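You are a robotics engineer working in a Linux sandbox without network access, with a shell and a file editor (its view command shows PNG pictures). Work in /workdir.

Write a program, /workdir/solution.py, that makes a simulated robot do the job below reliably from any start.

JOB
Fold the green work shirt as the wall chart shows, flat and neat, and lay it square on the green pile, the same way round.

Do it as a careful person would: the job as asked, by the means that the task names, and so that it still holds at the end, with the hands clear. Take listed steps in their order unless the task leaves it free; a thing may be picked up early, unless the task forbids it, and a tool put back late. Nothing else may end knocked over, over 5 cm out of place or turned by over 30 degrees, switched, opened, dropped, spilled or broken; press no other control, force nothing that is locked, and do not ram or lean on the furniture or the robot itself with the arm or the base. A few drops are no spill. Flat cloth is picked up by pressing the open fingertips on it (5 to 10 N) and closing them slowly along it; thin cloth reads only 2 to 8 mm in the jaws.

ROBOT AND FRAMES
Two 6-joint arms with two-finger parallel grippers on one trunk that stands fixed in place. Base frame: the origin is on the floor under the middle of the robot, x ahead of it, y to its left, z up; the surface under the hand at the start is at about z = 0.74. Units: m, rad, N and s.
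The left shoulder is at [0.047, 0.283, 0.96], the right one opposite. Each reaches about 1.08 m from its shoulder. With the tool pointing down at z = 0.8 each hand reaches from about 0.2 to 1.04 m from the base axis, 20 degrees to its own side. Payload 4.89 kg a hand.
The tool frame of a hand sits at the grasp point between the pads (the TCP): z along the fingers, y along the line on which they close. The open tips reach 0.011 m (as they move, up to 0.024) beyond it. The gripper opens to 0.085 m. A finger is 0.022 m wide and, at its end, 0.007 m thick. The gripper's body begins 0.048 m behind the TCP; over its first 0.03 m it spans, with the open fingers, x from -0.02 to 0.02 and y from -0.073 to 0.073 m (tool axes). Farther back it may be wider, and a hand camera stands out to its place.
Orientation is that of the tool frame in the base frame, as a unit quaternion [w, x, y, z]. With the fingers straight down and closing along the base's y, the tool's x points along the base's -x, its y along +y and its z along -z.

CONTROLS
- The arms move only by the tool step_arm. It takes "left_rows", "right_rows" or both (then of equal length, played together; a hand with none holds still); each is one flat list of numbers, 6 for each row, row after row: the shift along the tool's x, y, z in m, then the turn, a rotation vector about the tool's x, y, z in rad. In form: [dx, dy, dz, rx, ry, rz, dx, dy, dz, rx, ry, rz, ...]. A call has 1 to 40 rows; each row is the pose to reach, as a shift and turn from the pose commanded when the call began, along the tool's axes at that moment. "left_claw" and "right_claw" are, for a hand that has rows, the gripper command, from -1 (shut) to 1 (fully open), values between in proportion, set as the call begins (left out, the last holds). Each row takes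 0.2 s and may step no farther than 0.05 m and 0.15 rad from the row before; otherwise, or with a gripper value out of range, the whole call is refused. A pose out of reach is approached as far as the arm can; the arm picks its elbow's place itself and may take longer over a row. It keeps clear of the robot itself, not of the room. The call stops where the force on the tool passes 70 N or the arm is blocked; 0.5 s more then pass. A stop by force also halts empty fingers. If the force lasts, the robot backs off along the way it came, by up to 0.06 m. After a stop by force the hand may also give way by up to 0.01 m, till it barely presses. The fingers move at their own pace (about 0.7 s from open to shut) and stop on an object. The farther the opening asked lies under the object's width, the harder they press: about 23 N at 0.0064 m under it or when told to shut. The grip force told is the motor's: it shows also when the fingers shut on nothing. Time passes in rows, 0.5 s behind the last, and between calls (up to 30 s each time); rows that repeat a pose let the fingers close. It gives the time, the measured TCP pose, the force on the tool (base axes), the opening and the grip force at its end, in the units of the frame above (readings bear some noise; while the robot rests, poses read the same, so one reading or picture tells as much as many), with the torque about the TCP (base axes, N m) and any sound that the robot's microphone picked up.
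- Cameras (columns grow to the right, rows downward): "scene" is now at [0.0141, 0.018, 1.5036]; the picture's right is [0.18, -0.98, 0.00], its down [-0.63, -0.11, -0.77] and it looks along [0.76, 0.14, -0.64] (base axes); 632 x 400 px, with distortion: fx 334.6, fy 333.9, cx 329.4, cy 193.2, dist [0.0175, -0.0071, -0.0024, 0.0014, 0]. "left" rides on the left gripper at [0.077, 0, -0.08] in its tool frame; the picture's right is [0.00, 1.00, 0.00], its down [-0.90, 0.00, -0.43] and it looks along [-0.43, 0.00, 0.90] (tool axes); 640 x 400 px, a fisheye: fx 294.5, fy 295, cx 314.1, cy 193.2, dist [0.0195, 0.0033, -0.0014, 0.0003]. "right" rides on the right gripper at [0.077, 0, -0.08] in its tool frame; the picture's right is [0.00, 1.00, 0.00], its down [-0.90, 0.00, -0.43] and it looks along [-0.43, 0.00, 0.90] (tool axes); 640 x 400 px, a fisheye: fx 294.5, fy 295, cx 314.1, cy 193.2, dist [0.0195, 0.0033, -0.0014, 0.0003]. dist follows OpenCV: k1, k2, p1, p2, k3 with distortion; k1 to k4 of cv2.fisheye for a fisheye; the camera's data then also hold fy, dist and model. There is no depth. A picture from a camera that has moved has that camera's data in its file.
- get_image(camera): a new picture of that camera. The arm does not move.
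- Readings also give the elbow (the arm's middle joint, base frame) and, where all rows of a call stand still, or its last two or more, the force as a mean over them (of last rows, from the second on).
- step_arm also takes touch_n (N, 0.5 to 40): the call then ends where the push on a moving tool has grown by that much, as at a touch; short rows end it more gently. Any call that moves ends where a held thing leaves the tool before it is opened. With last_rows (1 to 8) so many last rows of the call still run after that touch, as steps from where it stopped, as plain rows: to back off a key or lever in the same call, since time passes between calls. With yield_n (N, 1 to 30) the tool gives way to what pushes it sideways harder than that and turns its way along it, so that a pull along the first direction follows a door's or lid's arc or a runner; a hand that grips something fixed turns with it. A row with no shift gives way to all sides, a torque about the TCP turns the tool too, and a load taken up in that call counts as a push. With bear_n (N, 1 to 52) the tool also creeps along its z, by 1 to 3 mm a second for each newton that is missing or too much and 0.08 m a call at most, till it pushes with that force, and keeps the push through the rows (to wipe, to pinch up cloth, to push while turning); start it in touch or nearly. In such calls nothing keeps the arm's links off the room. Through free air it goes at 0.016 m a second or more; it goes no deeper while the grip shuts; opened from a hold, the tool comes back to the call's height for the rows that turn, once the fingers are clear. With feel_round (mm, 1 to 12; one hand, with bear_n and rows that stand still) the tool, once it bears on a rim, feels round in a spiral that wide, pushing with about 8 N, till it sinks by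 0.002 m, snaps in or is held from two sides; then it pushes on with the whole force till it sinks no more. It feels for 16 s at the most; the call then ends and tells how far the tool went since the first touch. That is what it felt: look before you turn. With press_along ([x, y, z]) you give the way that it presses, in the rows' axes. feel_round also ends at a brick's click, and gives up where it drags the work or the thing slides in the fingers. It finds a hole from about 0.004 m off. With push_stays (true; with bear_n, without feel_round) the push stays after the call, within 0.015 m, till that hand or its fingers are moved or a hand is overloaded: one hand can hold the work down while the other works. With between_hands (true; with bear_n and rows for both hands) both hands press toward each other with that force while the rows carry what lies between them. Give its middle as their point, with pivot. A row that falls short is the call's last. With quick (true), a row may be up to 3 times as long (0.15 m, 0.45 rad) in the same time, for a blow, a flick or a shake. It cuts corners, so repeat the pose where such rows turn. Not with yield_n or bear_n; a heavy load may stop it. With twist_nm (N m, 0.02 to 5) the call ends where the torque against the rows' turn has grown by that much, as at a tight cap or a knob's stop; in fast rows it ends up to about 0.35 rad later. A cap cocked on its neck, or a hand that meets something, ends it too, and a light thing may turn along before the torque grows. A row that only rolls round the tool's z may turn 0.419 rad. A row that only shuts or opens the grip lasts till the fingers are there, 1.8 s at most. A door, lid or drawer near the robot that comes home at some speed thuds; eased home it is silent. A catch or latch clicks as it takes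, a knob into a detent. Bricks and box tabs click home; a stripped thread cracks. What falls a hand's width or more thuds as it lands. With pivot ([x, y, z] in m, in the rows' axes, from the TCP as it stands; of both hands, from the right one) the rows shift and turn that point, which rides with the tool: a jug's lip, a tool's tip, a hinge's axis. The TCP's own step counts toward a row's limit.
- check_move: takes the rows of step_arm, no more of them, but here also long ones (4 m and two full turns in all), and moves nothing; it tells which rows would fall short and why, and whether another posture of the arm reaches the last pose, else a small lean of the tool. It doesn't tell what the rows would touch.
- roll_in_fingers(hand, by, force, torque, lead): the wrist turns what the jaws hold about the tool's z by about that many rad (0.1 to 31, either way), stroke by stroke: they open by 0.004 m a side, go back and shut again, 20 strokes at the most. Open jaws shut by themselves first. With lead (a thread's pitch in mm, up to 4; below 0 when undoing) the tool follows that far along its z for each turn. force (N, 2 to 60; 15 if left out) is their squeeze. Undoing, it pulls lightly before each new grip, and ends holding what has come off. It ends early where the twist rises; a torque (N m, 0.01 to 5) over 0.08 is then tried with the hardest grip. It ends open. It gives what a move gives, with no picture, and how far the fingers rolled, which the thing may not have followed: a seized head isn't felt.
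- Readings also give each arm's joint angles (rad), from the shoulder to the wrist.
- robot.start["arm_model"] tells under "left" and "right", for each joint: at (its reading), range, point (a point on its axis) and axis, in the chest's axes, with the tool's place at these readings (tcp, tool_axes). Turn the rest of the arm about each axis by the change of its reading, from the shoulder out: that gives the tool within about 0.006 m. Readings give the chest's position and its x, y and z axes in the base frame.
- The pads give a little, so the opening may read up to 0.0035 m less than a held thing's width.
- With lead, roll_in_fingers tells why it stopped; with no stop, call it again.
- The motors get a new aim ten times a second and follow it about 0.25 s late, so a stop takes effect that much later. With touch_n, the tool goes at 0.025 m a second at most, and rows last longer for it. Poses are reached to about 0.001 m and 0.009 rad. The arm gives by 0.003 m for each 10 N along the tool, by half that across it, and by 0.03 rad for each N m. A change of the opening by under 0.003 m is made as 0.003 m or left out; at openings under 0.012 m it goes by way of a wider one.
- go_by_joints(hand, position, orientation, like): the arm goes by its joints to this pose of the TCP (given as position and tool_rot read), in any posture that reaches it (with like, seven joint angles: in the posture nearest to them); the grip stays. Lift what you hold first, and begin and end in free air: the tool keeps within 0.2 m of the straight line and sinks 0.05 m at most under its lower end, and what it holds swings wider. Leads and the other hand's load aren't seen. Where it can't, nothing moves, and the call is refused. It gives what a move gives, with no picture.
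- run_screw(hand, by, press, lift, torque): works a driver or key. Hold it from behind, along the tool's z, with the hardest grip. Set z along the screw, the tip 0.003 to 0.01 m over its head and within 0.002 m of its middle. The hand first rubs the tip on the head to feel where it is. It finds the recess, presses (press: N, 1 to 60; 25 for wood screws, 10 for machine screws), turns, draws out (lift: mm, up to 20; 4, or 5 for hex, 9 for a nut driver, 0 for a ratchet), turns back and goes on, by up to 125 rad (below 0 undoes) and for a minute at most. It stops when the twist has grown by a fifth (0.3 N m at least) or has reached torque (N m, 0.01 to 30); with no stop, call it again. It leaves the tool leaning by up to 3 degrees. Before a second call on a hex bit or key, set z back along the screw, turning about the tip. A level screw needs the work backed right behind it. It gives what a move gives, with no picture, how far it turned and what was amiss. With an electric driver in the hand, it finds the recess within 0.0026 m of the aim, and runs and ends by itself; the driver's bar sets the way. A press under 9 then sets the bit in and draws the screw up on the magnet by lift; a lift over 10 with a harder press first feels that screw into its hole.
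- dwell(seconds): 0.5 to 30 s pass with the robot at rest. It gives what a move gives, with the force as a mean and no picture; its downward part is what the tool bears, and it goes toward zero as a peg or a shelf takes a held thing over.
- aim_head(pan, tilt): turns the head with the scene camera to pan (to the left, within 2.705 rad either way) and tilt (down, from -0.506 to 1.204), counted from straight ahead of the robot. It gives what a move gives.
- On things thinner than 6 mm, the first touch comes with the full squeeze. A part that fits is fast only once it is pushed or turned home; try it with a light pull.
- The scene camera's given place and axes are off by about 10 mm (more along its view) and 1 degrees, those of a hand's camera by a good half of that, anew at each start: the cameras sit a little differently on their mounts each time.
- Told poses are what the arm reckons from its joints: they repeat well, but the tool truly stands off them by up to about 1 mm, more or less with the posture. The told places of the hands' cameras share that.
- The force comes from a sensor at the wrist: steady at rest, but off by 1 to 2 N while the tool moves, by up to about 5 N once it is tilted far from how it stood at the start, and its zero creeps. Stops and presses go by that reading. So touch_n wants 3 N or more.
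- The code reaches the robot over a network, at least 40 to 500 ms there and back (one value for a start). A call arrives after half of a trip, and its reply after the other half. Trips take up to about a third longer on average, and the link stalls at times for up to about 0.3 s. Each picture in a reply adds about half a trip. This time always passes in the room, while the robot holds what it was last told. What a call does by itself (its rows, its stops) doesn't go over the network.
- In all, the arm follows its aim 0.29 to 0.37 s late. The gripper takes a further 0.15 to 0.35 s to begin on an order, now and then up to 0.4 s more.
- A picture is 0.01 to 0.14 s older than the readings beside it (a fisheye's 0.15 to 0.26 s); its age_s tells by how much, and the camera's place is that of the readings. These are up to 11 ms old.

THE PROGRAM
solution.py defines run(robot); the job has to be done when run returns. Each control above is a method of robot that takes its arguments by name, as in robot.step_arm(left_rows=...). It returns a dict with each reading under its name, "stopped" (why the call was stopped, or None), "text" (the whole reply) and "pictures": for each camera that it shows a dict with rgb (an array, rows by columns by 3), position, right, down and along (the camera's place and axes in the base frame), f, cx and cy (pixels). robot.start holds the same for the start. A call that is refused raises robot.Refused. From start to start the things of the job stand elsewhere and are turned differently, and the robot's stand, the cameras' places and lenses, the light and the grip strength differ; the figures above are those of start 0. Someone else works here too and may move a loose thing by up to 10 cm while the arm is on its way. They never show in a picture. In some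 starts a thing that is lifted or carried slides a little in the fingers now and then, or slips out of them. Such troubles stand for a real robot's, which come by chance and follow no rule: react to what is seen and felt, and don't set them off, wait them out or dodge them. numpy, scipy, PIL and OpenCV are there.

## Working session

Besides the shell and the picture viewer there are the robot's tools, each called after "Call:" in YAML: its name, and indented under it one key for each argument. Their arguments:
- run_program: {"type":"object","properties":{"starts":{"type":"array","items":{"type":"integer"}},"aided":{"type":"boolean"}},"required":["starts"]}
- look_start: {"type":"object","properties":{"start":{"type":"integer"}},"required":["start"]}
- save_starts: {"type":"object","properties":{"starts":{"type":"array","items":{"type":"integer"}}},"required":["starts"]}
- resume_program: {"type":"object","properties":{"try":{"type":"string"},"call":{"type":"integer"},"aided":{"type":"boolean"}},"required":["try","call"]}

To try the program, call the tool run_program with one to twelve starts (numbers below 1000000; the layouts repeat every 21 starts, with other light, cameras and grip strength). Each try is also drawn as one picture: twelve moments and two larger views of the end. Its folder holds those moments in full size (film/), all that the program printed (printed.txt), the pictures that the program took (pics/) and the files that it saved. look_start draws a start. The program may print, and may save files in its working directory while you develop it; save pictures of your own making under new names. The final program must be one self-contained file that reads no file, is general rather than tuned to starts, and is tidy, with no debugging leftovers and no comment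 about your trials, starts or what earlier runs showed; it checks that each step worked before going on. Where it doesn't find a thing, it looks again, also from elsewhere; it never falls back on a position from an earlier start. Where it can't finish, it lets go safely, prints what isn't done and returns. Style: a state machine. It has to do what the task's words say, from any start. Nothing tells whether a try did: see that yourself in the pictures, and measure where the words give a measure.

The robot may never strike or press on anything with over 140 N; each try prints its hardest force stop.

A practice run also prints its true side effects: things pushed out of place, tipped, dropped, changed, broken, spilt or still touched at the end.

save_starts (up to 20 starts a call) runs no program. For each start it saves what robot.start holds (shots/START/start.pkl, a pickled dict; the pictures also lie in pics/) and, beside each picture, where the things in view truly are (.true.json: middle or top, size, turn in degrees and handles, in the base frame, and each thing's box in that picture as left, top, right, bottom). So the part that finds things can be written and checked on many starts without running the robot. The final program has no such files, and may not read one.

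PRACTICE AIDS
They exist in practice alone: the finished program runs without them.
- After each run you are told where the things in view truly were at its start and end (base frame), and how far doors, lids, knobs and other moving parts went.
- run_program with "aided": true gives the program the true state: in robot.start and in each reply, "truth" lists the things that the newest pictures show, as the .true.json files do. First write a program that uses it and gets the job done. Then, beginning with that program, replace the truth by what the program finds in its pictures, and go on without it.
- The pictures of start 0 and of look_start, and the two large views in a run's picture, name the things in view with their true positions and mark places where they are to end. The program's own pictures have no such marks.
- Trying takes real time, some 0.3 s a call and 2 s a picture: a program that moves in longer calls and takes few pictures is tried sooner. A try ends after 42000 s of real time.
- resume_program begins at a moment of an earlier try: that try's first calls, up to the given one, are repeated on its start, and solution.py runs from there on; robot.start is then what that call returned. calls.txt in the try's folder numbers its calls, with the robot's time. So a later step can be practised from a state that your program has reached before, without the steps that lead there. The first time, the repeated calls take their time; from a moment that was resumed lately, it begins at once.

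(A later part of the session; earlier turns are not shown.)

```bash
cd /workdir; cat src/s2_vision.py
```

```text
# ---------------------------------------------------------------- seeing

CELL = 0.0025
UNSEEN, BARE, GREEN, PALE, THING = range(5)
CLOTH_HEIGHT = 0.005


def cells(low, high, cell=CELL):
    """A grid of places on the table; the first index runs along x."""
    ranges = (np.arange(a, b, cell, dtype='f4') for a, b in zip(low, high))
    return np.stack(np.meshgrid(*ranges, indexing='ij'), -1)


def disc(radius):
    return cv2.getStructuringElement(cv2.MORPH_ELLIPSE, (2 * radius + 1, 2 * radius + 1))


def opened(mask, radius):
    return cv2.morphologyEx(mask.astype('u1'), cv2.MORPH_OPEN, disc(radius)) > 0


def closed(mask, radius):
    return cv2.morphologyEx(mask.astype('u1'), cv2.MORPH_CLOSE, disc(radius)) > 0


def grown(mask, radius):
    return cv2.dilate(mask.astype('u1'), disc(radius)) > 0


def blobs(mask, least):
    """The connected parts of a mask that have at least so many cells, the largest first."""
    _, labels, stats, _ = cv2.connectedComponentsWithStats(mask.astype('u1'))
    sizes = stats[1:, cv2.CC_STAT_AREA]
    return [labels == 1 + i for i in np.argsort(-sizes) if sizes[i] >= least]


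def border(mask):
    """The cells along the outer border of a mask's largest part, in order."""
    contours, _ = cv2.findContours(mask.astype('u1'), cv2.RETR_EXTERNAL, cv2.CHAIN_APPROX_NONE)
    return max(contours, key=cv2.contourArea)[:, 0]


def filled(mask):
    return cv2.fillPoly(np.zeros(mask.shape, 'u1'), [border(mask)], 1) > 0


class Box:
    """A rectangle on the table: its middle, the way its length points, its size, and any print on it."""

    def __init__(self, middle, angle, length, width, gear=None):
        self.middle, self.angle, self.length, self.width = np.asarray(middle, float), angle, length, width
        self.gear = gear
        self.along = heading(angle)
        self.across = left_of(self.along)

    def at(self, along, across):
        return self.middle + along * self.along + across * self.across

    def local(self, points):
        return (points - self.middle) @ np.array([self.along, self.across]).T

    def covers(self, points, margin=0.0):
        local = abs(self.local(points))
        return (local[..., 0] < self.length / 2 + margin) & (local[..., 1] < self.width / 2 + margin)

    def corners(self):
        return np.array([self.at(a * self.length / 2, b * self.width / 2) for a in (-1, 1) for b in (-1, 1)])

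    def following(self, gear):
        """This box, moved as its print has moved."""
        angle = self.angle + gear.angle_near(self.gear.spin) - self.gear.spin
        middle = Box(gear.middle, angle, 0.0, 0.0).at(*-self.local(self.gear.middle))
        return Box(middle, angle, self.length, self.width, gear)


class View:
    """A picture whose pixels are sorted into bare wood, green cloth and pale print."""

    def __init__(self, camera, picture, mount, wood=None):
        self.camera, self.picture = camera, picture
        self.remount(mount)
        red, green, blue = cv2.split(np.log(cv2.GaussianBlur(picture['rgb'], (0, 0), 0.8).astype('f4') + 2))
        self.light, tint = green, np.dstack([red - green, green - blue, green])
        if wood is None:
            samples = self.sample(tint, cells((0.5, -0.4), (0.9, 0.2), 0.01), 0.0).reshape(-1, 3)
            wood = np.median(samples[(samples[:, 0] > 0) & (samples[:, 2] > 4)], axis=0)
        self.wood = wood
        redder, yellower, lighter = cv2.split(tint - wood.astype('f4'))
        by_fingers = np.arange(len(green))[:, None] > picture['cy'] + 20
        self.kinds = np.select([(redder < -0.26) & (yellower > -0.25) & (green > 2.5),
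                                (abs(redder - 0.035) < 0.105) & (abs(yellower - 0.03) < 0.25) & (lighter > -0.75),
                                (redder < -0.07) & (yellower > -0.42) & (lighter > -0.35),
                                by_fingers & (lighter < -0.5)],
                               [GREEN, BARE, PALE, UNSEEN], THING).astype('u1')
        self.kinds[(self.kinds == PALE) & grown(opened(self.kinds == BARE, 1), 2)] = THING

    def pose(self, mount):
        """The camera's place and axes, given by how much it is shifted and turned on its mount."""
        axes = np.array([self.picture[name] for name in ('right', 'down', 'along')])
        return self.picture['position'] + mount[:3] @ axes, turn(mount[3:]) @ axes

    def remount(self, mount):
        self.place, self.axes = self.pose(mount)

    def pixels(self, points):
        lens, k = self.picture, np.asarray(self.picture['dist'], 'f4')
        x, y, z = np.moveaxis((points - self.place.astype('f4')) @ self.axes.T.astype('f4'), -1, 0)
        if lens['model'] == 'fisheye':
            r = np.sqrt(x * x + y * y) + 1e-9
            angle = np.arctan2(r, z)
            t, seen = angle * angle, angle < 1.05
            scale = angle * (1 + t * (k[0] + t * (k[1] + t * (k[2] + t * k[3])))) / r
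            u, v = x * scale, y * scale
        else:
            x, y = x / np.maximum(z, 1e-3), y / np.maximum(z, 1e-3)
            t = x * x + y * y
            scale, seen = 1 + t * (k[0] + t * (k[1] + t * k[4])), (z > 0) & (t < 2.2)
            u = x * scale + 2 * k[2] * x * y + k[3] * (t + 2 * x * x)
            v = y * scale + 2 * k[3] * x * y + k[2] * (t + 2 * y * y)
        return (np.where(seen, u * lens['f'] + lens['cx'], -9).astype('f4'),
                np.where(seen, v * lens['fy'] + lens['cy'], -9).astype('f4'))

    def sample(self, image, grid, height):
        """What an image of this view shows at a grid's places, at a height over the table."""
        u, v = self.pixels(np.dstack([grid, np.full(grid.shape[:2], TABLE + height, 'f4')]))
        return cv2.remap(image, u, v, cv2.INTER_NEAREST if image.dtype == np.uint8 else cv2.INTER_LINEAR)

    def lifted(self, points, height, to):
        """Where the lines of sight to points at one height pass another height."""
        over = self.place[2] - TABLE
        return self.place[:2] + (points - self.place[:2]) * ((over - to) / (over - height))

    def plan(self, grid, height):
        return self.sample(self.kinds, grid, height)


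class Eyes:
    """Takes views, with what is known about each camera's mount and colour cast."""

    def __init__(self, robot):
        self.robot = robot
        self.mounts = {camera: np.zeros(6) for camera in robot.start['pictures']}
        self.first = {camera: View(camera, picture, self.mounts[camera])
                      for camera, picture in robot.start['pictures'].items()}

    def view(self, camera):
        picture = self.robot.get_image(camera=camera)['pictures'][camera]
        return View(camera, picture, self.mounts[camera], self.first[camera].wood)


def grain(view, grid):
    """The wood's grain as a view shows it, and where it shows any."""
    steep = np.linalg.norm(grid - view.place[:2], axis=2) < 1.25 * (view.place[2] - TABLE)
    valid = (~grown(~closed(view.plan(grid, 0.0) == BARE, 1), 4) & steep).astype('f4')
    light = view.sample(view.light, grid, 0.0) * valid

    def mean(sigma):
        return cv2.GaussianBlur(light, (0, 0), sigma) / (cv2.GaussianBlur(valid, (0, 0), sigma) + 1e-6)
    return np.clip(mean(1.0) - mean(5.0), -0.03, 0.03) * valid, valid


def grain_matches(first, second, reach, half=24):
    """Patches of grain that two views share: (cell, shift in cells, weight matrix) for each."""
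    (a, a_valid), (b, b_valid) = first, second
    shared = cv2.blur(a_valid * b_valid, (2 * half, 2 * half))
    rim = half + reach
    for i, j in itertools.product(range(rim, a.shape[0] - rim, 28), range(rim, a.shape[1] - rim, 28)):
        if shared[i, j] < 0.85:
            continue
        score = cv2.matchTemplate(b[i - rim:i + rim, j - rim:j + rim], a[i - half:i + half, j - half:j + half],
                                  cv2.TM_CCOEFF_NORMED)
        p, q = np.unravel_index(score.argmax(), score.shape)
        if score[p, q] < 0.45 or min(p, q) < 1 or max(p, q) > 2 * reach - 1:
            continue
        s = score[p - 1:p + 2, q - 1:q + 2].astype(float)
        mixed = (s[0, 2] + s[2, 0] - s[0, 0] - s[2, 2]) / 4
        bend = np.array([[2 * s[1, 1] - s[0, 1] - s[2, 1], mixed], [mixed, 2 * s[1, 1] - s[1, 0] - s[1, 2]]])
        if np.linalg.eigvalsh(bend)[0] > 0.003:
            offset = np.linalg.solve(bend, [(s[2, 1] - s[0, 1]) / 2, (s[1, 2] - s[1, 0]) / 2])
            yield (i, j), vec(p, q) - reach + offset, np.linalg.cholesky(bend / (1.1 - s[1, 1])).T


def calibrate(views, mounts):
    """Find how the hand cameras really sit, so that all views agree about the wood's grain."""
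    grid = cells((0.15, -0.9), (1.25, 0.65))
    spread = np.tile(np.repeat([0.004, 0.007], 3), 2)
    for reach in (9, 4):
        grains = [grain(view, grid) for view in views]
        matches = [(m, n, grid[cell], grid[cell] + shift * CELL, weight)
                   for m, n in itertools.combinations(range(len(views)), 2)
                   for cell, shift, weight in grain_matches(grains[m], grains[n], reach)]
        if len(matches) < 10:
            return False
        m, n, here, there, weights = (np.array(column) for column in zip(*matches))
        rays = [np.array([views[v].axes @ (above(p, 0.0) - views[v].place) for v, p in zip(which, points)])
                for which, points in ((m, here), (n, there))]

        def misfit(guess):
            trial = dict(zip(HANDS, (guess * spread).reshape(2, 6)))
            places, axes = (np.array(column) for column in zip(*(v.pose(trial[v.camera]) for v in views)))
            hits = []
            for which, ray in zip((m, n), rays):
                way = np.einsum('ni,nij->nj', ray, axes[which])
                hits.append(places[which, :2] + way[:, :2] * (TABLE - places[which, 2:]) / way[:, 2:])
            return np.r_[np.einsum('nij,nj->ni', weights, (hits[0] - hits[1]) / CELL).ravel() * 2, guess * 0.5]
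        guess = np.concatenate([mounts[hand] for hand in HANDS]) / spread
        for loss in ('soft_l1', 'cauchy'):
            guess = least_squares(misfit, guess, loss=loss, max_nfev=25).x
        mounts.update(zip(HANDS, (guess * spread).reshape(2, 6)))
        for view in views:
            view.remount(mounts[view.camera])
    return True


def find_room(views, room):
    """Fill in the table's edges from where bare wood is seen."""
    grid = cells((0.05, -1.3), (1.45, 0.9), 0.005)
    bare = blobs(opened(np.any([view.plan(grid, 0.0) == BARE for view in views], axis=0), 1), 4000)
    if not bare:
        return False
    x, y = grid[:, 0, 0], grid[0, :, 1]
    rows, columns = x[bare[0].sum(1) > 50], y[bare[0].sum(0) > 12]
    room.front, room.back, room.wall = float(rows[0]), float(rows[-1]) - 0.01, float(columns[0]) + 0.02
    return True


def find_clutter(views, room):
    """Fill in where the other things on the table begin, left of the pile."""
    grid = cells((room.front + 0.025, room.right() + 0.3), (room.front + 0.66, room.right() + 1.1), 0.005)
    plans = np.array([view.plan(grid, 0.003) for view in views])
    bare = opened((plans == BARE).any(0), 1)
    cloth = grown(opened((plans == GREEN).any(0) & ~bare, 2), 6)
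    things = blobs(opened(((plans >= PALE).sum(0) >= 2) & ~bare & ~cloth, 1), 10)
    points = np.vstack([grid[thing] for thing in things] + [grid[-1, -1]])
    room.left = float(points[:, 1].min())
    room.tall = max(float(points[points[:, 0] > room.front + 0.42, 1].min()) - 0.02, room.left)


class Print:
    """The gear on a shirt's chest: its middle, its height, and its turn (to within a tooth) if it lies whole."""

    TEETH, FIRST_TOOTH, AREA = 12, -0.166, 0.0085

    def __init__(self, middle, height, spin):
        self.middle, self.height, self.spin = middle, height, spin

    def angle_near(self, angle):
        return angle + wrap(self.spin - angle, 2 * np.pi / self.TEETH)


def prints_in(view, grid, height, allowed):
    """Pale patches amid green in one view: (merit, middle, gear phase or None) for each."""
    plan = view.plan(grid, height)
    found = []
    for patch in blobs(closed(opened(plan == PALE, 1), 3), 40)[:8]:
        shape = filled(patch)
        middle, area = grid[shape].mean(0), shape.sum() * CELL ** 2
        amid = (plan[grown(shape, 5) & ~grown(shape, 2)] == GREEN).mean()
        if area < 1.6 * Print.AREA and amid > 0.3 and allowed(middle):
            spokes = grid[grown(shape, 2) & (plan == PALE)] - middle
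            phase = np.exp(1j * Print.TEETH * np.arctan2(spokes[:, 1], spokes[:, 0])).mean()
            whole = amid > 0.9 and area > 0.65 * Print.AREA and abs(phase) > 0.03
            found.append((area * amid ** 2 * (1 + 3 * whole), middle, phase if whole else None))
    return found


def find_print(views, grid, height, allowed=lambda middle: True):
    """The best print on a grid, located by all the views that show it; None if there is none."""
    seen = [(max(found, key=lambda f: f[0]), view) for view in views
            for found in [prints_in(view, grid, height, allowed)] if found]
    if not seen:
        return None
    (top, anchor, phase), _ = max(seen, key=lambda s: s[0][0])
    seen = [(f, view) for f, view in seen if f[0] > 0.3 * top and norm(f[1] - anchor) < 0.1]
    weights = np.array([f[0] / top for f, _ in seen])[:, None]

    def sightings(at):
        return np.array([view.lifted(f[1], height, at) for f, view in seen])

    def middle(at):
        return (weights * sightings(at)).sum(0) / weights.sum()
    doubt = 0.012 if phase is None else 0.002
    at = min(np.arange(0.004, 0.15, 0.002),
             key=lambda h: (weights * (sightings(h) - middle(h)) ** 2).sum() / doubt ** 2 + ((h - height) / 0.02) ** 2)
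    phases = [f[2] for f, _ in seen if f[2] is not None]
    spin = None if phase is None else np.angle(sum(phases)) / Print.TEETH - Print.FIRST_TOOTH
    return Print(middle(at), float(at), spin)


def footprint(views, grid, height):
    """Where a flat green thing of this height stands: no view sees wood at its foot or at its top."""
    plans = np.array([view.plan(grid, at) for view in views for at in (0.004, height - 0.004)])
    return opened((plans == GREEN).any(0) & ~(plans == BARE).any(0), 2)


def find_pile(views, grid):
    """The pile's top shirt as a box whose length points to the collar, with its print; None if unseen."""
    gear = find_print(views, grid, 0.04)
    if gear is None or gear.spin is None:
        return None
    grid = cells(gear.middle - 0.3, gear.middle + 0.3)
    stands = footprint(views, grid, gear.height) | (np.linalg.norm(grid - gear.middle, axis=2) < 0.09)

    def fit(box):
        return stands[box.covers(grid, -0.015)].mean() - stands[box.covers(grid, 0.05) & ~box.covers(grid, 0.02)].mean()
    pile = max((Box(gear.middle + 0.027 * heading(angle), angle, FOLDED_LENGTH, FOLDED_WIDTH, gear)
                for angle in map(gear.angle_near, (-0.52, 0.0, 0.52))), key=fit)
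    return pile if fit(pile) > 0.6 else None


class Shape:
    """The shirt's outline on the table, merged from several views, without what the pile covers or hides."""

    def __init__(self, views, room):
        pile, grid = room.pile, cells((room.front - 0.04, room.wall), (room.back, room.left + 0.25))
        plans = np.array([view.plan(grid, CLOTH_HEIGHT) for view in views])
        bare, on_pile = (plans == BARE).any(0), pile.covers(grid, 0.025)
        for plan, view in zip(plans, views):
            plan[on_pile | pile.covers(view.lifted(grid, CLOTH_HEIGHT, pile.gear.height), 0.015)] = UNSEEN
        green = opened((plans == GREEN).any(0) & ~bare, 1)
        pale = (plans == PALE).any(0) & ~bare & grown(green, 12) & (grid[..., 1] < room.left - 0.01)
        parts = blobs(opened(closed(green | pale, 2) & ~bare, 1), 1500)
        if not parts:
            raise Unlike('the shirt is not in sight')
        mask = filled(max(parts, key=lambda part: (part & green).sum()))
        columns, rows = border(mask).T
        self.views, self.points, self.outline = views, grid[mask].astype(float), grid[rows, columns].astype(float)
        self.free = grown(bare, 4)[rows, columns] | (abs(self.outline[:, 0] - room.front) < 0.02)
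        self.middle = self.points.mean(0)

    def find_print(self, height):
        grid = cells(self.points.min(0) - 0.08, self.points.max(0) + 0.08)
        return find_print(self.views, grid, height,
                          lambda middle: np.linalg.norm(self.points - middle, axis=1).min() < 0.02)

    def tip(self, score, reach=0.05):
        """The free outline point where a score is highest, and the way into the cloth from there."""
        values = np.where(self.free, score(self.outline), -np.inf)
        if not np.isfinite(values.max()):
            raise Unlike('no free edge of the shirt is in sight')
        best = self.outline[values.argmax()]
        near = np.linalg.norm(self.outline - best, axis=1) < 0.03
        point = self.outline[near & (values > values.max() - 0.003)].mean(0)
        return point, unit(self.points[np.linalg.norm(self.points - point, axis=1) < reach].mean(0) - point)

    def profile(self, origin, along, outward, low, high):
        """How far the cloth reaches outward from a line, centimetre by centimetre along it."""
        t, r = (self.outline - origin) @ along, (self.outline - origin) @ outward
        rows = []
        for at in np.arange(low, high, 0.01):
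            near = np.flatnonzero(abs(t - at) < 0.005)
            if len(near) and self.free[near[r[near].argmax()]]:
                rows.append((at, r[near].max() + CELL / 2))
        return np.array(rows).reshape(-1, 2)

    def edge(self, origin, along, outward, low, high):
        """The straight line that fits such a profile: (its point abreast of the origin, its direction)."""
        t, r = self.profile(origin, along, outward, low, high).T
        if len(t) < 6:
            raise Unlike('an edge of the shirt is not in sight')
        i, j = np.triu_indices(len(t), len(t) // 3)
        slope = np.median((r[j] - r[i]) / (t[j] - t[i]))
        return origin + outward * np.median(r - slope * t), unit(along + slope * outward)
```

```bash
cd /workdir; cat src/s9_debug.py src/variants.py build.sh; ls dev; cat dev/mkdebug* 2>/dev/null | head -60; head -20 dev/edit21.py
```

```text
# ================================================================ practice only
import time as _time, pickle as _pickle, base64 as _b64
_LOG = open('log.txt', 'w')
_T0 = _time.time()
_NOW = {'state': 'start', 'n': 0}
exec(_VARIANTS)


def log(*a):
    print(*a, file=_LOG, flush=True)


def _r(v, k=3):
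    return np.round(np.asarray(v, float), k).tolist()


class Logged:
    def __init__(self, robot):
        self.r, self.start, self.Refused, self.last = robot, robot.start, robot.Refused, None
        self.note('start', robot.start, {})

    def note(self, name, r, k):
        extra = {a: b for a, b in k.items() if not a.endswith('_rows')}
        rows = max([len(b) // 6 for a, b in k.items() if a.endswith('_rows')] + [0])
        log(f"#{_NOW['n']} {_NOW['state']} {name} rows={rows} {extra} t={r.get('time')} wall={_time.time() - _T0:.0f} stopped={r.get('stopped')}")
        if name == 'step_arm':
            for h in HANDS:
                if h + '_rows' in k:
                    log('    ', h, _r(r[h + '_position'], 4), 'F', _r(r[h + '_wrist_force'], 1), 'w', r[h + '_gripper_width'])
        for t in r.get('truth') or []:
            if t['name'] == 'green work shirt' and t != self.last or 'folded green' in t['name'] and (name == 'start' or _NOW['state'] in ('measure_packet', 'return_pile') and name == 'get_image' and k['camera'] == 'right'):
                if t['name'] == 'green work shirt':
                    self.last = t
                log('     T', {a: b for a, b in t.items() if a != 'box'})

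    def __getattr__(self, name):
        def call(**k):
            try:
                r = getattr(self.r, name)(**k)
            except self.Refused as e:
                log('REFUSED', name, e)
                raise
            _NOW['n'] += 1
            self.note(name, r, k)
            return r
        return call


def expect(condition, otherwise):
    if not condition:
        log('UNLIKE', otherwise)
        if not any(k in otherwise for k in LAX):
            raise Unlike(otherwise)


def _freeze(o):
    if isinstance(o, View):
        return ('__obj__', 'View', {'wood': _freeze(np.array(o.wood))})
    if type(o).__name__ in ('Box', 'Print', 'Room', 'Arms', 'Eyes', 'Job'):
        return ('__obj__', type(o).__name__, {k: _freeze(v) for k, v in vars(o).items() if k not in ('robot', 'room') and not callable(v)})
    if type(o) is dict:
        return {k: _freeze(v) for k, v in o.items() if k not in ('pictures', 'truth', 'text', 'arm_model')}
    if type(o) in (tuple, list):
        return [_freeze(v) for v in o]
    if isinstance(o, np.ndarray):
        return ('__arr__', o.tolist())
    if isinstance(o, np.generic):
        return o.item()
    return o


def _thaw(o):
    if isinstance(o, tuple) and o and o[0] == '__obj__':
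        x = globals()[o[1]].__new__(globals()[o[1]])
        x.__dict__.update({k: _thaw(v) for k, v in o[2].items()})
        return x
    if isinstance(o, tuple) and o and o[0] == '__arr__':
        return np.array(o[1])
    if type(o) in (tuple, list):
        return [_thaw(v) for v in o]
    if type(o) is dict:
        return {k: _thaw(v) for k, v in o.items()}
    return o


def _wrap_state(name):
    f = getattr(Job, name)

    def g(self):
        _NOW['state'] = name
        log('=====', name, self.arms.state['time'])
        with open('states.txt', 'a') as out:
            print(repr((_NOW['n'], name, _freeze(self), _freeze(self.room))), file=out)
        if self.arms.state['time'] > STOP_AT or name in UNTIL and _NOW.get('begun'):
            print('stopped before', name)
            return None
        _NOW['begun'] = True
        if FORCE == 'tail' and name == 'lay_half_folded' and not _NOW.get('forced'):
            _NOW['forced'] = 1
            raise Unlike('forced')
        try:
            return f(self)
        except (Trouble, Unlike) as e:
            if isinstance(e, Unlike) and name in END_ON and self.viewpoint == 2:
                print('ended in', name, e)
                return None
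            raise
        except Exception as e:
            import traceback
            log(traceback.format_exc())
            print('crash', repr(e))
            return None
    g.__name__ = name
    setattr(Job, name, g)


_look, _move, _pinch, _stretch = Job.look, Arms.move, Arms.pinch, Arms.stretch
_LATE = ('smooth_first_side', 'fold_second_side', 'fold_hem_up', 'make_room', 'turn_over')


def _closeups(self, at, d=0.14):
    stop = {h: vantage(h, at + [0.0, d * SIDE[h]], -SIDE[h] * QUARTER, 0.24) for h in HANDS if span(h, at + [0.0, d * SIDE[h]]) < 0.95}
    back = {h: self.arms.here(h) for h in stop}
    _move(self.arms, [stop], rest=2)
    for h in stop:
        self.robot.get_image(camera=h)
    if len(stop) == 2:
        _move(self.arms, [back])


def _scan(self):
    pile = self.room.pile
    base = vantage(RIGHT, pile.middle, pile.angle + QUARTER, 0.33)
    for d, e in ((-0.06, 0.02), (0.0, -0.04), (0.06, 0.02)):
        _move(self.arms, [{RIGHT: base.shifted(*(d * pile.along + e * pile.across), 0)}], rest=2, opening=FULL_OPENING)
        log('     scan')
        self.robot.get_image(camera=RIGHT)


def _look2(self, targets, inward=0.0):
    views = _look(self, targets, inward)
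    if not self.arms.shut and _NOW['state'] in _LATE + ('check', 'measure_packet', 'draw_collar'):
        self.robot.get_image(camera='scene')
    if _NOW['state'] == 'check' and SCAN:
        _scan(self)
    if _NOW['state'] in CLOSE and _NOW.get('closed') != _NOW['state']:
        _NOW['closed'] = _NOW['state']
        _closeups(self, self.room.pile.middle if _NOW['state'] == 'check' else self.shirt_at)
    return views


def _move2(self, stops, *a, **k):
    _move(self, stops, *a, **k)
    if False and len(self.shut) and _NOW['state'] in ('hang_by_hem', 'lay_face_down', 'lay_diagonal', 'swap_hands') + _LATE:
        self.robot.get_image(camera='scene')
        if _NOW['state'] in SEE:
            for h in HANDS:
                self.robot.get_image(camera=h)


_pat = Arms.pat


def _pat2(self, stops):
    self.robot.get_image(camera='scene')
    _pat(self, stops)




def _pinch2(self, spots, *a, **k):
    log('     pinch', {h: (_r(a.position), round(float(a.yaw), 2)) for h, a in spots.items()})
    _pinch(self, spots, *a, **k)
    if _NOW['state'] in SEE:
        for h in spots:
            self.robot.get_image(camera=h)


def _stretch2(self, most):
    r = _stretch(self, most)
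    log('     stretch', round(r, 4))
    return r


_hanging = Job.hanging


def _hanging2(self, top, kind):
    d = _hanging(self, top, kind)
    log('     hanging', kind, len(d), _r(np.percentile(d, [0, 50, 100])) if len(d) else None)
    if FORCE == 'swap' and kind == PALE and not _NOW.get('forced'):
        _NOW['forced'] = 1
        return np.full(100, PRINT_AT)
    return d


Job.hanging = _hanging2
Job.look, Arms.move, Arms.pinch, Arms.stretch = _look2, _move2, _pinch2, _stretch2
exec(_EXTRA)
for _n in [n for n, f in vars(Job).items() if n in STATES or n.startswith('x_')]:
    _wrap_state(_n)


def run(robot):
    globals().update(COMMON)
    if RESUME:
        _NOW['n'], name, job, room = RESUME
        job, room, robot = _thaw(job), _thaw(room), Logged(robot)
        job.robot = job.arms.robot = job.eyes.robot = robot
        job.room = job.arms.room = room
        job.after_return = None
        for v in job.eyes.first.values():
            v.wood = np.array(v.wood)
        job.run(getattr(job, BEGIN or name))
        return
    at = next((t['centre'][:2] for t in robot.start.get('truth') or [] if t['name'] == 'green work shirt'), [9, 9])
    key = next((k for k in VARIANTS if norm(vec(*k) - at) < 0.004), None)
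    globals().update(VARIANTS.get(key, {}))
    log('variant', VARIANTS.get(key))
    job = Job(Logged(robot))
    job.run(job.survey)
COMMON=dict(LAX=('width','one side in','first side','on top','on the pile','shoulders do'),END_ON=('check','measure_packet','fold_hem_up','fold_second_side','smooth_first_side'),STOP_AT=340,UNTIL=('take_any','take_tail'),BEGIN=None,SCAN=True,CLOSE=(),FORCE=None,SEE=())
V={}
#!/bin/bash
# build.sh [debug [run state key=value...]|final]
cd /workdir; cat src/s1_geom.py src/s2_vision.py src/s3_motion.py src/s4_states.py > /workdir/built.py
if [ "$1" = debug ]; then shift; python dev/mkdebug.py "$@"; elif [ "$1" = final ]; then cp built.py solution.py; fi
b3.py
base0.py
c1.py
c2.py
c3.py
chk_pile.py
ck.py
ck2.py
e1.py
e2.py
e3.py
edit21.py
edit22.py
endkin.py
f2.py
f3.py
fake0.py
fin.py
fl.py
g1.py
h3.py
hang.py
hemkin.py
hm.py
kin0.py
lat.py
lg.py
mkdebug.py
mont.py
o1.py
ov.py
pm.py
reach9.py
rv.py
scan1.py
scan2.py
sh3.py
sh4.py
short.py
short2.py
solution_019.py
src_007
src_008
src_016
src_017
src_018
src_019
src_021
stage.py
t.py
tr.py
tv.py
util.py
v1.py
v2.py
v3.py
vis0.py
wl.py
wl2.py
wl3.py
zo.py
"""mkdebug.py [run state[:k] key=value ...]: debug build; with a run, one that resumes at the k-th entry of a state."""
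import pickle,sys,ast,os
G={}; exec(open('/workdir/src/variants.py').read(),G)
import json,glob
def heap(n):
    for f in sorted(glob.glob(f'/workdir/shots/{n%21}/pics/*true.json')):
        d=json.load(open(f)); d=d if isinstance(d,list) else d.get('things',d)
        for t in d:
            if t['name']=='green work shirt': return tuple(t['centre'][:2])
V={heap(n):v for n,v in G['V'].items()}
assert len(V)==len(G['V'])
res=None; C=G['COMMON']
if len(sys.argv)>2:
    name,_,k=sys.argv[2].partition(':')
    res=[r for r in (eval(l,{"array":lambda x:("__arr__",x)}) for l in open(f'/workdir/runs/{sys.argv[1]}/states.txt')) if r[1]==name][int(k or 0)]
    print('resume',sys.argv[1],'call',res[0])
    for a in sys.argv[3:]:
        k,v=a.split('=',1)
        try: C[k]=eval(v,{})
        except Exception: C[k]=v
STATES='survey take_heap take_any take_packet take_tail pinch_tail lay_diagonal take_collar hand_over take_hem lay_half_folded take_second_corner hang_by_hem swap_hands take_shoulder lay_face_down smooth_first_side fold_second_side fold_hem_up measure_packet make_room fetch_pile turn_over draw_collar smooth_chest check return_pile clear_up'.split()+G.get('MORE',[])
d=open('/workdir/src/s9_debug.py').read().replace('exec(_VARIANTS)',f"VARIANTS = {V!r}\nCOMMON = {C!r}\nRESUME = {res!r}\nSTATES = {STATES!r}")
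d=d.replace('exec(_EXTRA)',open('/workdir/src/extra.py').read())
open('/workdir/solution.py','w').write(open('/workdir/built.py').read()+d); print('starts',list(G['V']))
def sub(f,*pairs):
    s=open(f).read()
    for a,b in pairs:
        assert s.count(a)==1,(f,a,s.count(a))
        s=s.replace(a,b)
    open(f,'w').write(s)
sub('src/s1_geom.py',
('''PRINT_AT, COLLAR_AT = 0.479, 0.665
''','''PRINT_AT, COLLAR_AT, PRINT_TO_NECK = 0.479, 0.665, 0.2
'''))
sub('src/s2_vision.py',
('''        self.views, self.grid, self.mask, self.points = views, grid, mask, grid[mask].astype(float)
        self.outline = grid[rows, columns].astype(float)
''','''        self.views, self.points, self.outline = views, grid[mask].astype(float), grid[rows, columns].astype(float)
'''),
('''        self.middle, self.area = self.points.mean(0), len(self.points) * CELL ** 2

    def covers(self, point):
        i, j = np.round((point - self.grid[0, 0]) / CELL).astype(int)
        return 0 <= i < self.mask.shape[0] and 0 <= j < self.mask.shape[1] and bool(self.mask[i, j])
```

```bash
cd /workdir; cat dev/endkin.py; cat dev/f3.py; cat dev/hm.py; cat dev/zo.py; cat dev/wl3.py
```

```text
"""kinematics of the end phase with ideal perception in all layouts"""
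import sys,os,pickle
G={}; exec(''.join(open('/workdir/src/'+f).read() for f in('s1_geom.py','s2_vision.py','s3_motion.py','s4_states.py')),G); globals().update(G)
L={0:(.34,.43,(.68,-.424),-5),1:(.39,.08,(.748,-.757),-4),2:(.29,.08,(.565,-.752),13),3:(.29,.38,(.585,-.416),-10),4:(.24,.43,(.566,-.399),-10),5:(.19,.38,(.464,-.38),0),6:(.34,.33,(.657,-.50),-10),7:(.24,.48,(.503,-.384),-1),8:(.19,.38,(.566,-.456),-7),9:(.44,.03,(.771,-.797),3),10:(.19,.38,(.56,-.416),20),11:(.39,.18,(.731,-.606),14),12:(.29,.18,(.611,-.627),-2),13:(.29,.38,(.559,-.472),7),14:(.24,.33,(.462,-.44),-1),15:(.29,.38,(.667,-.446),-4),16:(.34,.33,(.626,-.529),11),17:(.19,.38,(.484,-.481),8),18:(.34,.43,(.599,-.332),-1),19:(.34,.33,(.685,-.51),11),20:(.24,.33,(.597,-.516),7)}
class Bot:
    class Refused(Exception): pass
    start={h+k:v for h,y in((LEFT,.24),(RIGHT,-.2)) for k,v in(('_position',vec(.5,y,1.1)),('_tool_rot',[0,0,1,0]),('_gripper_width',.005),('_wrist_force',[0,0,5.]))}
    start['time']=0
G['Eyes']=lambda r:None
def trial(n,shift=(0,0),dyaw=0,verbose=False,why=False,pw=.275,pa=0):
    xf,yp,pc,yaw=L[n]; job=Job(Bot); room=job.room; arms=job.arms
    room.front,room.back,room.wall,room.left,room.tall=xf,xf+.79,yp-1.034,yp+.004,yp+.175
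    a=np.radians(yaw+dyaw); pc=vec(*pc)+shift; room.pile=Box(pc,a,.36,.286,Print(pc-.027*heading(a),.034,a)); W={}; now=['']; rows=[0]
    def play(track,opening=None,**feel):
        for i in range(len(next(iter(track.values())))):
            rows[0]+=1; old={h:(arms.position[h],arms.yaw[h],arms.lean[h]) for h in HANDS}
            for t in(.5,1):
                B={}; w=W.setdefault(now[0],dict(apart=9,clear=9,stretch=0,near=9,side=0,roll=0))
                for h in HANDS:
                    p,y,l=[o+(q-o)*t for o,q in zip(old[h],track[h][i])] if h in track else old[h]
                    b,st,sw,ro=[x[0] for x in arm_shape(h,p,tool_frame(y,l)[None])]; B[h]=b
                    ro+=2*np.pi*np.round((angle_of(p-arm_base(h))-y-ro)/(2*np.pi))
                    c=room.clearance(b[2:-1])-BALL_RADII[2:-1]
                    if why and c.min()<-.005: print(now[0],h,c.argmin()+2,b[c.argmin()+2].round(2),c.min().round(3),p.round(2),round(y,2),l.round(2))
                    w['clear']=min(w['clear'],(room.clearance(b[2:-1])-BALL_RADII[2:-1]).min()); w['stretch']=max(w['stretch'],st); w['near']=min(w['near'],st); w['side']=max(w['side'],abs(sw)); w['roll']=max(w['roll'],abs(ro))
                D=np.linalg.norm(B[LEFT][:,None]-B[RIGHT],axis=2)-BALL_RADII[:,None]-BALL_RADII; w['apart']=min(w['apart'],D.min())
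            for h in track: arms.position[h],arms.yaw[h],arms.lean[h]=track[h][i]
            if verbose: print(now[0],{h:(arms.position[h].round(2).tolist(),round(arms.yaw[h],2),arms.lean[h].round(2).tolist()) for h in HANDS},round(D.min(),3),np.unravel_index(D.argmin(),D.shape))
    arms.play=play; arms.read_pose=lambda *a,**k:None; arms.measured=lambda h:(arms.position[h],arms.frame(h))
    class Flat:
        def __init__(s,origin,w): s.o,s.w=origin,w
        def profile(s,*a): return np.array([(t,s.w) for t in np.arange(.03,.45,.01)])
        def edge(s,o,al,*a): return o,al
        def tip(s,score,reach=0):
            P=np.array([s.o,s.o+[s.w,0.012]]); return P[np.argmax(score(P))],None
    end=job.side_hold(.62)[1]; origin=vec(end[0]-.025,end[1]+.31-.002); up=vec(0,-1.); across=vec(1.,0); out=[]
    job.shirt_at=origin+.33*up+.13*across
    def inspect():
        arms.move([{hand: vantage(hand, job.shirt_at + [0.0, 0.17 * SIDE[hand]], -SIDE[hand]*QUARTER) for hand in HANDS}]); now[0]='hem'
        return Flat(origin,.255)
    job.inspect=inspect; job.measure_from_hem=lambda s:(origin,up,across); now[0]='pre'
    job.fold_hem_up(); mid=job.shirt_at.copy(); drag=mid[1]-(origin[1]-.485)
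    def pop():
        job.look_at_pile(); p=room.pile
        return Print(p.gear.middle-.025*p.along,.05,p.gear.spin),None
    job.print_on_pile=pop
    def look(t,i=0.):
        stop={hand: vantage(hand, vec(*target), -SIDE[hand]*i) for hand,target in t.items()}
        if any(h in arms.shut or arms.height(h)<.15 for h in stop): arms.let_go(list(stop),[stop])
        else: arms.half_turns.update(dict.fromkeys(stop,0.)); arms.move([stop])
    job.look=look
    try:
        for _ in range(6):
            now[0]='measure'; look({LEFT:mid+[0,.12],RIGHT:(mid+[0,-.25]+room.pile.middle)/2},QUARTER); job.packet=Box(mid,-QUARTER+pa,.36,pw)
            if job.lack_of_room()>.025: now[0]='room'; out.append('room%.2f'%job.lack_of_room()); job.make_room(); mid=job.shirt_at; look({LEFT:mid+[0,.12],RIGHT:(mid+[0,-.25]+room.pile.middle)/2},QUARTER)
            elif norm(job.shift_into_reach())>.025: now[0]='fetch'; out.append('fetch%s'%job.shift_into_reach().round(2)); job.fetch_pile()
            else: break
        out.append('gap%.2f'%(mid[1]-.18-room.right()))
        job.fold_to_shoulders=.353
        now[0]='turn'; job.turn_over(); now[0]='draw'; job.draw_collar(); now[0]='pat'; job.smooth_chest(); now[0]='check'; job.look_at_pile()
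        while job.pile_is_away(): now[0]='back'; job.slide_pile(job.pile_home-room.pile.middle,.5); job.look_at_pile()
    except Unlike as e: out.append('UNLIKE '+now[0]+' '+str(e))
    bad=[f'{s}:{k}={v:.3f}' for s,w in W.items() for k,v in w.items() if dict(apart=v<.012,clear=v<-.001,stretch=v>.807,near=v<.19,side=v>.89,roll=v>3.0)[k]]
    print(n,'drag%.2f'%drag,*out,'rows',rows[0],'turn apart %.3f'%W['turn']['apart'],'|',*bad,flush=True)
if __name__=='__main__':
    o=eval(sys.argv[2]) if len(sys.argv)>2 else {}
    for n in eval(sys.argv[1]): trial(n,**o)
"""f3.py prefix: truth in the pile's frame from turn_over on, call by call"""
import sys,re,glob,numpy as np
for run in sys.argv[1:]:
  for d in sorted(glob.glob(f'/workdir/runs/{run}*')):
    S=[eval(l,{"array":lambda x:("__arr__",x)}) for l in open(d+'/states.txt')]
    S=[s for s in S if s[1]=='turn_over']
    if not S: continue
    n,_,job,room=S[-1]; p=room[2]['pile'][2]
    a=p['angle']; A=np.array([[np.cos(a),np.sin(a)],[-np.sin(a),np.cos(a)]]); c=np.array(p['middle'][1]); k=0; print(d.split('/')[-1]); last=None
    for l in open(d+'/log.txt'):
        m=re.match(r'#(\d+) (\S+) (\S+) rows=(\d+) (\{.*\})',l)
        if m: k,st,what,arg=int(m[1]),m[2],m[3],m[5]; H=''
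        if k<=n+1: continue
        if st in('check','return_pile'): break
        s=l.strip()
        m=re.match(r'(left|right) (\[.*?\]) F (\[.*?\]) w (\S+)',s)
        if m: q=np.array(eval(m[2])); H+=' %s %s z%.3f F%s w%s'%(m[1][0],((q[:2]-c)@A.T).round(3),q[2]-.779,np.r_[A@np.array(eval(m[3]))[:2],eval(m[3])[2]].round(1),m[4])
        if s.startswith("T {'name': 'green work") and what=='step_arm':
            T=eval(s[2:]); C=(np.array(T['corners'])[:,:2]-c)@A.T; C=C[np.lexsort((C[:,1],C[:,0]>0))]; O=(np.array(T['own_corners'])[:,:2]-c)@A.T
            print('  ',k,st[:6],'fold',C[:2,0].round(3),'sh',C[2:,0].round(3),'neck',((np.array(T['neck'][:2])-c)@A.T).round(3),'z%.3f'%(T['neck'][2]-.779),'hem',O[:2,0].round(3),'mid %.3f'%((np.array(T['centre'][:2])-c)@A[0]),'top %.3f'%(T['top_z']-.779),H)
"""hm.py run,run : height map over the pile's top (true z .779) from the scan views."""
from fin import *
from scipy.ndimage import median_filter
def scans(run):
    L=open(f'/workdir/runs/{run}/log.txt').read().split('\n')
    ns=[int(L[i+1].split()[0][1:]) for i,l in enumerate(L[:-1]) if l.strip()=='scan' and L[i+1].startswith('#')]
    return [ns[i:i+3] for i in range(0,len(ns)-2,3)]
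def heights(R,ns,k=600,hx=.23,hy=.19):
    box=R.room.pile; px,py=int(2*hy*k),int(2*hx*k); b,a=np.meshgrid((px/2-np.arange(px))/k,(np.arange(py)-py/2)/k,indexing='ij')
    g=(box.middle+a[...,None]*box.along+b[...,None]*box.across).astype('f4'); V=[R.view(n) for n in ns]
    G=[np.log(v.picture['rgb'].astype('f4').mean(2)+5) for v in V]; hs=np.arange(-.004,.125,.0015); S=[]
    B=lambda x,s:cv2.GaussianBlur(x,(0,0),s)
    for h in hs:
        I=[v.sample(q,g,h) for v,q in zip(V,G)]; I=[B(i,.7)-B(i,3) for i in I]; I=[i/np.sqrt(B(i*i,2.5)+2e-5) for i in I]
        S.append(B(I[0]*I[1]+I[1]*I[2]+I[0]*I[2],4.5)/3)
    S=np.array(S); best=S.argmax(0); H=median_filter(hs[best],7); conf=S.max(0)
    col=np.zeros((px,py,3),'u1'); v=V[1]; u,w=v.pixels(np.dstack([g,(TABLE+H).astype('f4')]))
    col=np.clip(cv2.remap(v.picture['rgb'],u,w,cv2.INTER_CUBIC)*(185/np.exp(v.wood[2])),0,255).astype('u1')[...,::-1]
    return a,b,H-.039,conf,np.ascontiguousarray(col)
if __name__=='__main__':
    o=dict(cols=4,z=1.6); o.update(eval(sys.argv[2]) if len(sys.argv)>2 else {}); ims=[]
    for run in sys.argv[1].split(','):
        if not scans(run): continue
        R=Light(run)
        for ns in scans(run):
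            a,b,H,conf,col=heights(R,ns); m=(abs(a+.01)<.14)&(abs(b)<.12)&(conf>.25)
            print(run,ns,'top',round(R.T[ns[0]]['top_z']-.779,3),'mean z',round(R.T[ns[0]]['centre'][2]-.779,3),'pct 5/50/95/99',np.percentile(H[m],[5,50,95,99]).round(3),'conf',round(float(np.median(conf)),2))
            c=cv2.applyColorMap(np.clip(H/.06*255,0,255).astype('u1'),cv2.COLORMAP_JET); c[conf<.2]=128; c[H<-.02]=0
            for im in(col,c):
                im=cv2.resize(im,None,fx=o['z'],fy=o['z'],interpolation=cv2.INTER_CUBIC); k=600*o['z']; p=lambda x,y:(int(im.shape[1]/2+x*k),int(im.shape[0]/2-y*k))
                for x in(-1,1):
                    for y in(-1,1): cv2.line(im,p(x*.18,y*.143),p(x*.15,y*.143),(255,255,255),1); cv2.line(im,p(x*.18,y*.143),p(x*.18,y*.113),(255,255,255),1)
                cv2.putText(im,run,(4,14),0,.5,(0,255,255),1); ims.append(im)
    sheet(ims,o['cols'])
"""zo.py run,run : raw pictures of the check (left, right, scene, scans), cropped round the pile and enlarged"""
from fin import *
ims=[]
for run in sys.argv[1].split(','):
    R=Light(run); pile=R.room.pile
    ns=[n for n in sorted(R.F) if n>R.n and R.state.get(n)=='check' and 'scene' not in R.F[n]]
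    for n in [ns[i] for i in eval(sys.argv[2])]:
        v=R.view(n); u,w=v.pixels(np.array([[above(c,.06) for c in pile.corners()]],'f4')); x0,x1,y0,y1=max(u.min()-15,0),u.max()+15,max(w.min()-15,0),w.max()+15
        im=np.clip(v.picture['rgb'][int(y0):int(y1),int(x0):int(x1)]*(230/np.exp(v.wood[2])),0,255).astype('u1')[...,::-1]; s=470/max(im.shape[:2]); im=cv2.resize(im,None,fx=s,fy=s,interpolation=cv2.INTER_CUBIC)
        c=np.zeros((470,470,3),'u1'); c[:im.shape[0],:im.shape[1]]=im[:470,:470]; cv2.putText(c,f'{run} {n}',(4,14),0,.5,(0,255,255),1); ims.append(c)
sheet(ims,4)
import sys,glob,os,collections,numpy as np
from wl2 import calls
D=collections.defaultdict(list)
for pre in sys.argv[1:]:
  for d in sorted(glob.glob(f'/workdir/runs/{pre}*')):
    cnt=collections.Counter(); 
    for k,s,kind,rows,dt,w in calls(d):
        if kind=='img': continue
        cnt[s,kind]+=1
        D[s,kind,cnt[s,kind]].append((rows,dt,w,k))
for k,v in sorted(D.items(),key=lambda kv:np.median([x[3] for x in kv[1]])):
    v=np.array(v,float)
    if v[:,2].max()>150: print(f'{k[0]:20s}{k[1]:6s}{k[2]} n={len(v):2d} rows {v[:,0].min():.0f}-{v[:,0].max():.0f} dt {v[:,1].min():.1f}-{v[:,1].max():.1f} wall med {np.median(v[:,2]):.0f} max {v[:,2].max():.0f} rate max {(v[:,2]/v[:,1]).max():.0f}')
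```

```bash
cd /workdir; ls -la dev/edit2*.py; diff -r src dev/src_021; head -30 dev/edit22.py; nproc; free -g | head -2
```

```text
-rw-r--r-- 1 agent agent 9627 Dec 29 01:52 dev/edit21.py
-rw-r--r-- 1 agent agent 5865 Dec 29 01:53 dev/edit22.py
exec(open('dev/edit21.py').read().split("sub('src/s1")[0])
sub('src/s1_geom.py',('0.286, 0.36, 0.07\n','0.286, 0.36, 0.077\n'))
sub('src/s2_vision.py',
('''        point = self.outline[(values > values.max() - 0.003) & (np.linalg.norm(self.outline - best, axis=1) < 0.03)].mean(0)
''','''        near = np.linalg.norm(self.outline - best, axis=1) < 0.03
        point = self.outline[near & (values > values.max() - 0.003)].mean(0)
'''))
sub('src/s3_motion.py',
('''"""How both hands smooth the cloth when they let go: each step is a shift and the share of the lean that is left."""''',
 '''"""How both hands smooth the cloth as they let go: each step is a shift and the share of their lean left."""'''))
sub('src/s4_states.py',
('FOLD_LANDS, TURN_SKEW = -0.183','FOLD_LANDS, TURN_SKEW = -0.177'),
('''        print('The shirt lies folded on the pile.' if self.done else 'Not done: the shirt does not lie folded on the pile.')
''','''        print('Done: the shirt lies folded on the pile.' if self.done else 'Not done: folding the shirt onto the pile.')
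'''),
('''            print('Not done: the pile is not back in its place.')''','''            print('Not done: putting the pile back in its place.')'''),
('''        stop = {hand: vantage(hand, vec(*target) + shift, -SIDE[hand] * inward, height) for hand, target in targets.items()}
''','''        stop = {hand: vantage(hand, target + shift, -SIDE[hand] * inward, height) for hand, target in targets.items()}
'''),
('''        shape = Shape(self.look({hand: self.shirt_at + [0.0, 0.17 * SIDE[hand]] for hand in HANDS}, QUARTER), self.room)
''','''        views = self.look({hand: self.shirt_at + [0.0, 0.17 * SIDE[hand]] for hand in HANDS}, QUARTER)
        shape = Shape(views, self.room)
'''),
('''        arms.move([{hand: arms.here(hand).shifted(0, 0, 0.15) for hand in HANDS}, lifted, hold.at(middle, 0.76)], 0.4, rest=2)
''','''        arms.move([{hand: arms.here(hand).shifted(0, 0, 0.15) for hand in HANDS}, lifted, hold.at(middle, 0.76)],
                  0.4, rest=2)
'''),
('''"""How far the pile must be slid, first sideways and then toward the robot, for the left hand to reach over it."""''',
 '''"""How far the pile must be slid, sideways and then toward the robot, for the left hand to reach over it."""'''),
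('''"""Set on the neck, the fingertips slide it over the pile's collar; the fold rolls along and gives the full length."""''',
2
               total        used        free      shared  buff/cache   available
Mem:               3           0           3           0           0           3
```

```bash
cd /workdir; ls runs | tail -14; ls runs/021_start92; tail -30 runs/021_start92/printed.txt; grep "T {'name': 'green work" runs/021_start92/log.txt | tail -1; grep "folded green" runs/021_start92/log.txt | tail -4; cat dev/fin.py | head -70
```

```text
019_start78
020_start0
021_start102
021_start104
021_start85
021_start86
021_start89
021_start92
021_start93
021_start94
021_start95
021_start96
021_start97
021_start98
calls.txt
film
film.png
log.txt
pics
printed.txt
solution.py
states.txt
Done: the shirt lies folded on the pile.
     T {'name': 'green work shirt', 'centre': [0.546, -0.435, 0.791], 'corners': [[0.386, -0.557, 0.787], [0.695, -0.584, 0.808], [0.719, -0.313, 0.787], [0.4, -0.285, 0.788]], 'top_z': 0.814, 'own_corners': [[0.7, -0.372, 0.787], [0.619, -0.583, 0.79], [0.583, -0.393, 0.787], [0.602, -0.472, 0.789]], 'lies_open': 0.29, 'neck': [0.718, -0.464, 0.781]}
     T {'name': 'folded green shirt', 'centre': [0.573, -0.337, 0.769], 'size': [0.286, 0.372, 0.02], 'yaw': -94.0, 'tilt': 0, 'foot_top_z': [0.76, 0.779]}
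     T {'name': 'folded green shirt', 'centre': [0.589, -0.351, 0.749], 'size': [0.286, 0.372, 0.02], 'yaw': -97.0, 'tilt': 0, 'foot_top_z': [0.736, 0.762]}
     T {'name': 'folded green shirt', 'centre': [0.569, -0.442, 0.769], 'size': [0.286, 0.372, 0.02], 'yaw': -94.0, 'tilt': 0, 'foot_top_z': [0.76, 0.779]}
     T {'name': 'folded green shirt', 'centre': [0.588, -0.45, 0.749], 'size': [0.286, 0.372, 0.02], 'yaw': -97.0, 'tilt': 0, 'foot_top_z': [0.736, 0.762]}
"""fin.py run,run,... : the close-ups of the check, in the pile's frame, with the pile's outline."""
from stage import *
def frozen(run,name,k=-1):
    rs=[r for r in (eval(l,{"array":lambda x:("__arr__",x)}) for l in open(f'/workdir/runs/{run}/states.txt')) if r[1]==name]
    return rs[k] if rs else None
def thaw(o):
    if isinstance(o,tuple) and o and o[0]=='__obj__':
        x=globals()[o[1]].__new__(globals()[o[1]]); x.__dict__.update({k:thaw(v) for k,v in o[2].items()}); return x
    if isinstance(o,tuple) and o and o[0]=='__arr__': return np.array(o[1])
    if type(o) is dict: return {k:thaw(v) for k,v in o.items()}
    return o
class Light:
    """A run read from its states.txt (also a resumed one)."""
    def __init__(s,run,name='check',k=-1):
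        s.run=run; s.F=files(run); s.n,_,job,room=frozen(run,name,k); s.job,s.room=thaw(job),thaw(room)
        s.T={}; s.state={}; s.pinch={}; n=0
        for l in open(f'/workdir/runs/{run}/log.txt'):
            m=re.match(r'#(\d+) (\S+)',l)
            if m:
                n=int(m[1]); s.state[n]=m[2]
                if n-1 in s.T: s.T[n]=s.T[n-1]
            if l.startswith('     T') and 'own_corners' in l: s.T[n]=ast.literal_eval(l[7:])
            if l.startswith('     pinch'): s.pinch[n+1]=eval(l[11:])
    def view(s,n):
        c=s.F[n][:-4].split('_')[-1]; return View(c,load(s.F[n][:-4]),s.job.eyes.mounts[c],np.array(s.job.eyes.first[c].wood))
def framed(v,box,h,k=1000,hx=.25,hy=.22):
    px,py=int(2*hx*k),int(2*hy*k); a,b=np.meshgrid((px/2-np.arange(px))/k,(py/2-np.arange(py))/k,indexing='ij')
    g=(box.middle+a[...,None]*box.along+b[...,None]*box.across).astype('f4'); u,w=v.pixels(np.dstack([g,np.full((px,py),TABLE+h,'f4')]))
    im=np.ascontiguousarray(np.clip(cv2.remap(v.picture['rgb'],u,w,cv2.INTER_CUBIC)*(185/np.exp(v.wood[2])),0,255).astype('u1')[...,::-1])
    p=lambda a,b:(int(round(py/2-b*k)),int(round(px/2-a*k)))
    return im,p
if __name__=='__main__':
    ims=[]; o=dict(name='check',k=-1,h=.05,which=(-2,-1),cols=4); o.update(eval(sys.argv[2]) if len(sys.argv)>2 else {})
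    for run in sys.argv[1].split(','):
        if not frozen(run,o['name'],o['k']): continue
        R=Light(run,o['name'],o['k']); pile=R.room.pile; ns=[n for n in looks(R,o['name'],o['k'])]; T=R.T.get(ns[-1])
        for i in o['which']:
            im,p=framed(R.view(ns[i]),pile,o['h'])
            for a in(-1,1):
                for b in(-1,1): cv2.line(im,p(a*.18,b*.143),p(a*.15,b*.143),(0,255,255),1); cv2.line(im,p(a*.18,b*.143),p(a*.18,b*.113),(0,255,255),1)
            if T:
                for q in T['own_corners']+[T['neck']]: cv2.circle(im,p(*pile.local(vec(*q[:2]))),2,(0,0,255),-1)
            cv2.putText(im,f"{run} #{ns[i]} top {T['top_z']-.779:.3f}" if T else run,(4,14),0,.5,(0,255,255),1); ims.append(im)
        if T: print(run,ns,'own',[[*np.round(pile.local(vec(*q[:2])),3).tolist(),round(q[2]-.779,3)] for q in T['own_corners']+[T['neck']]],'corners',np.round(pile.local(np.array(T['corners'])[:,:2]),3).tolist())
    sheet(ims,o['cols'])
```

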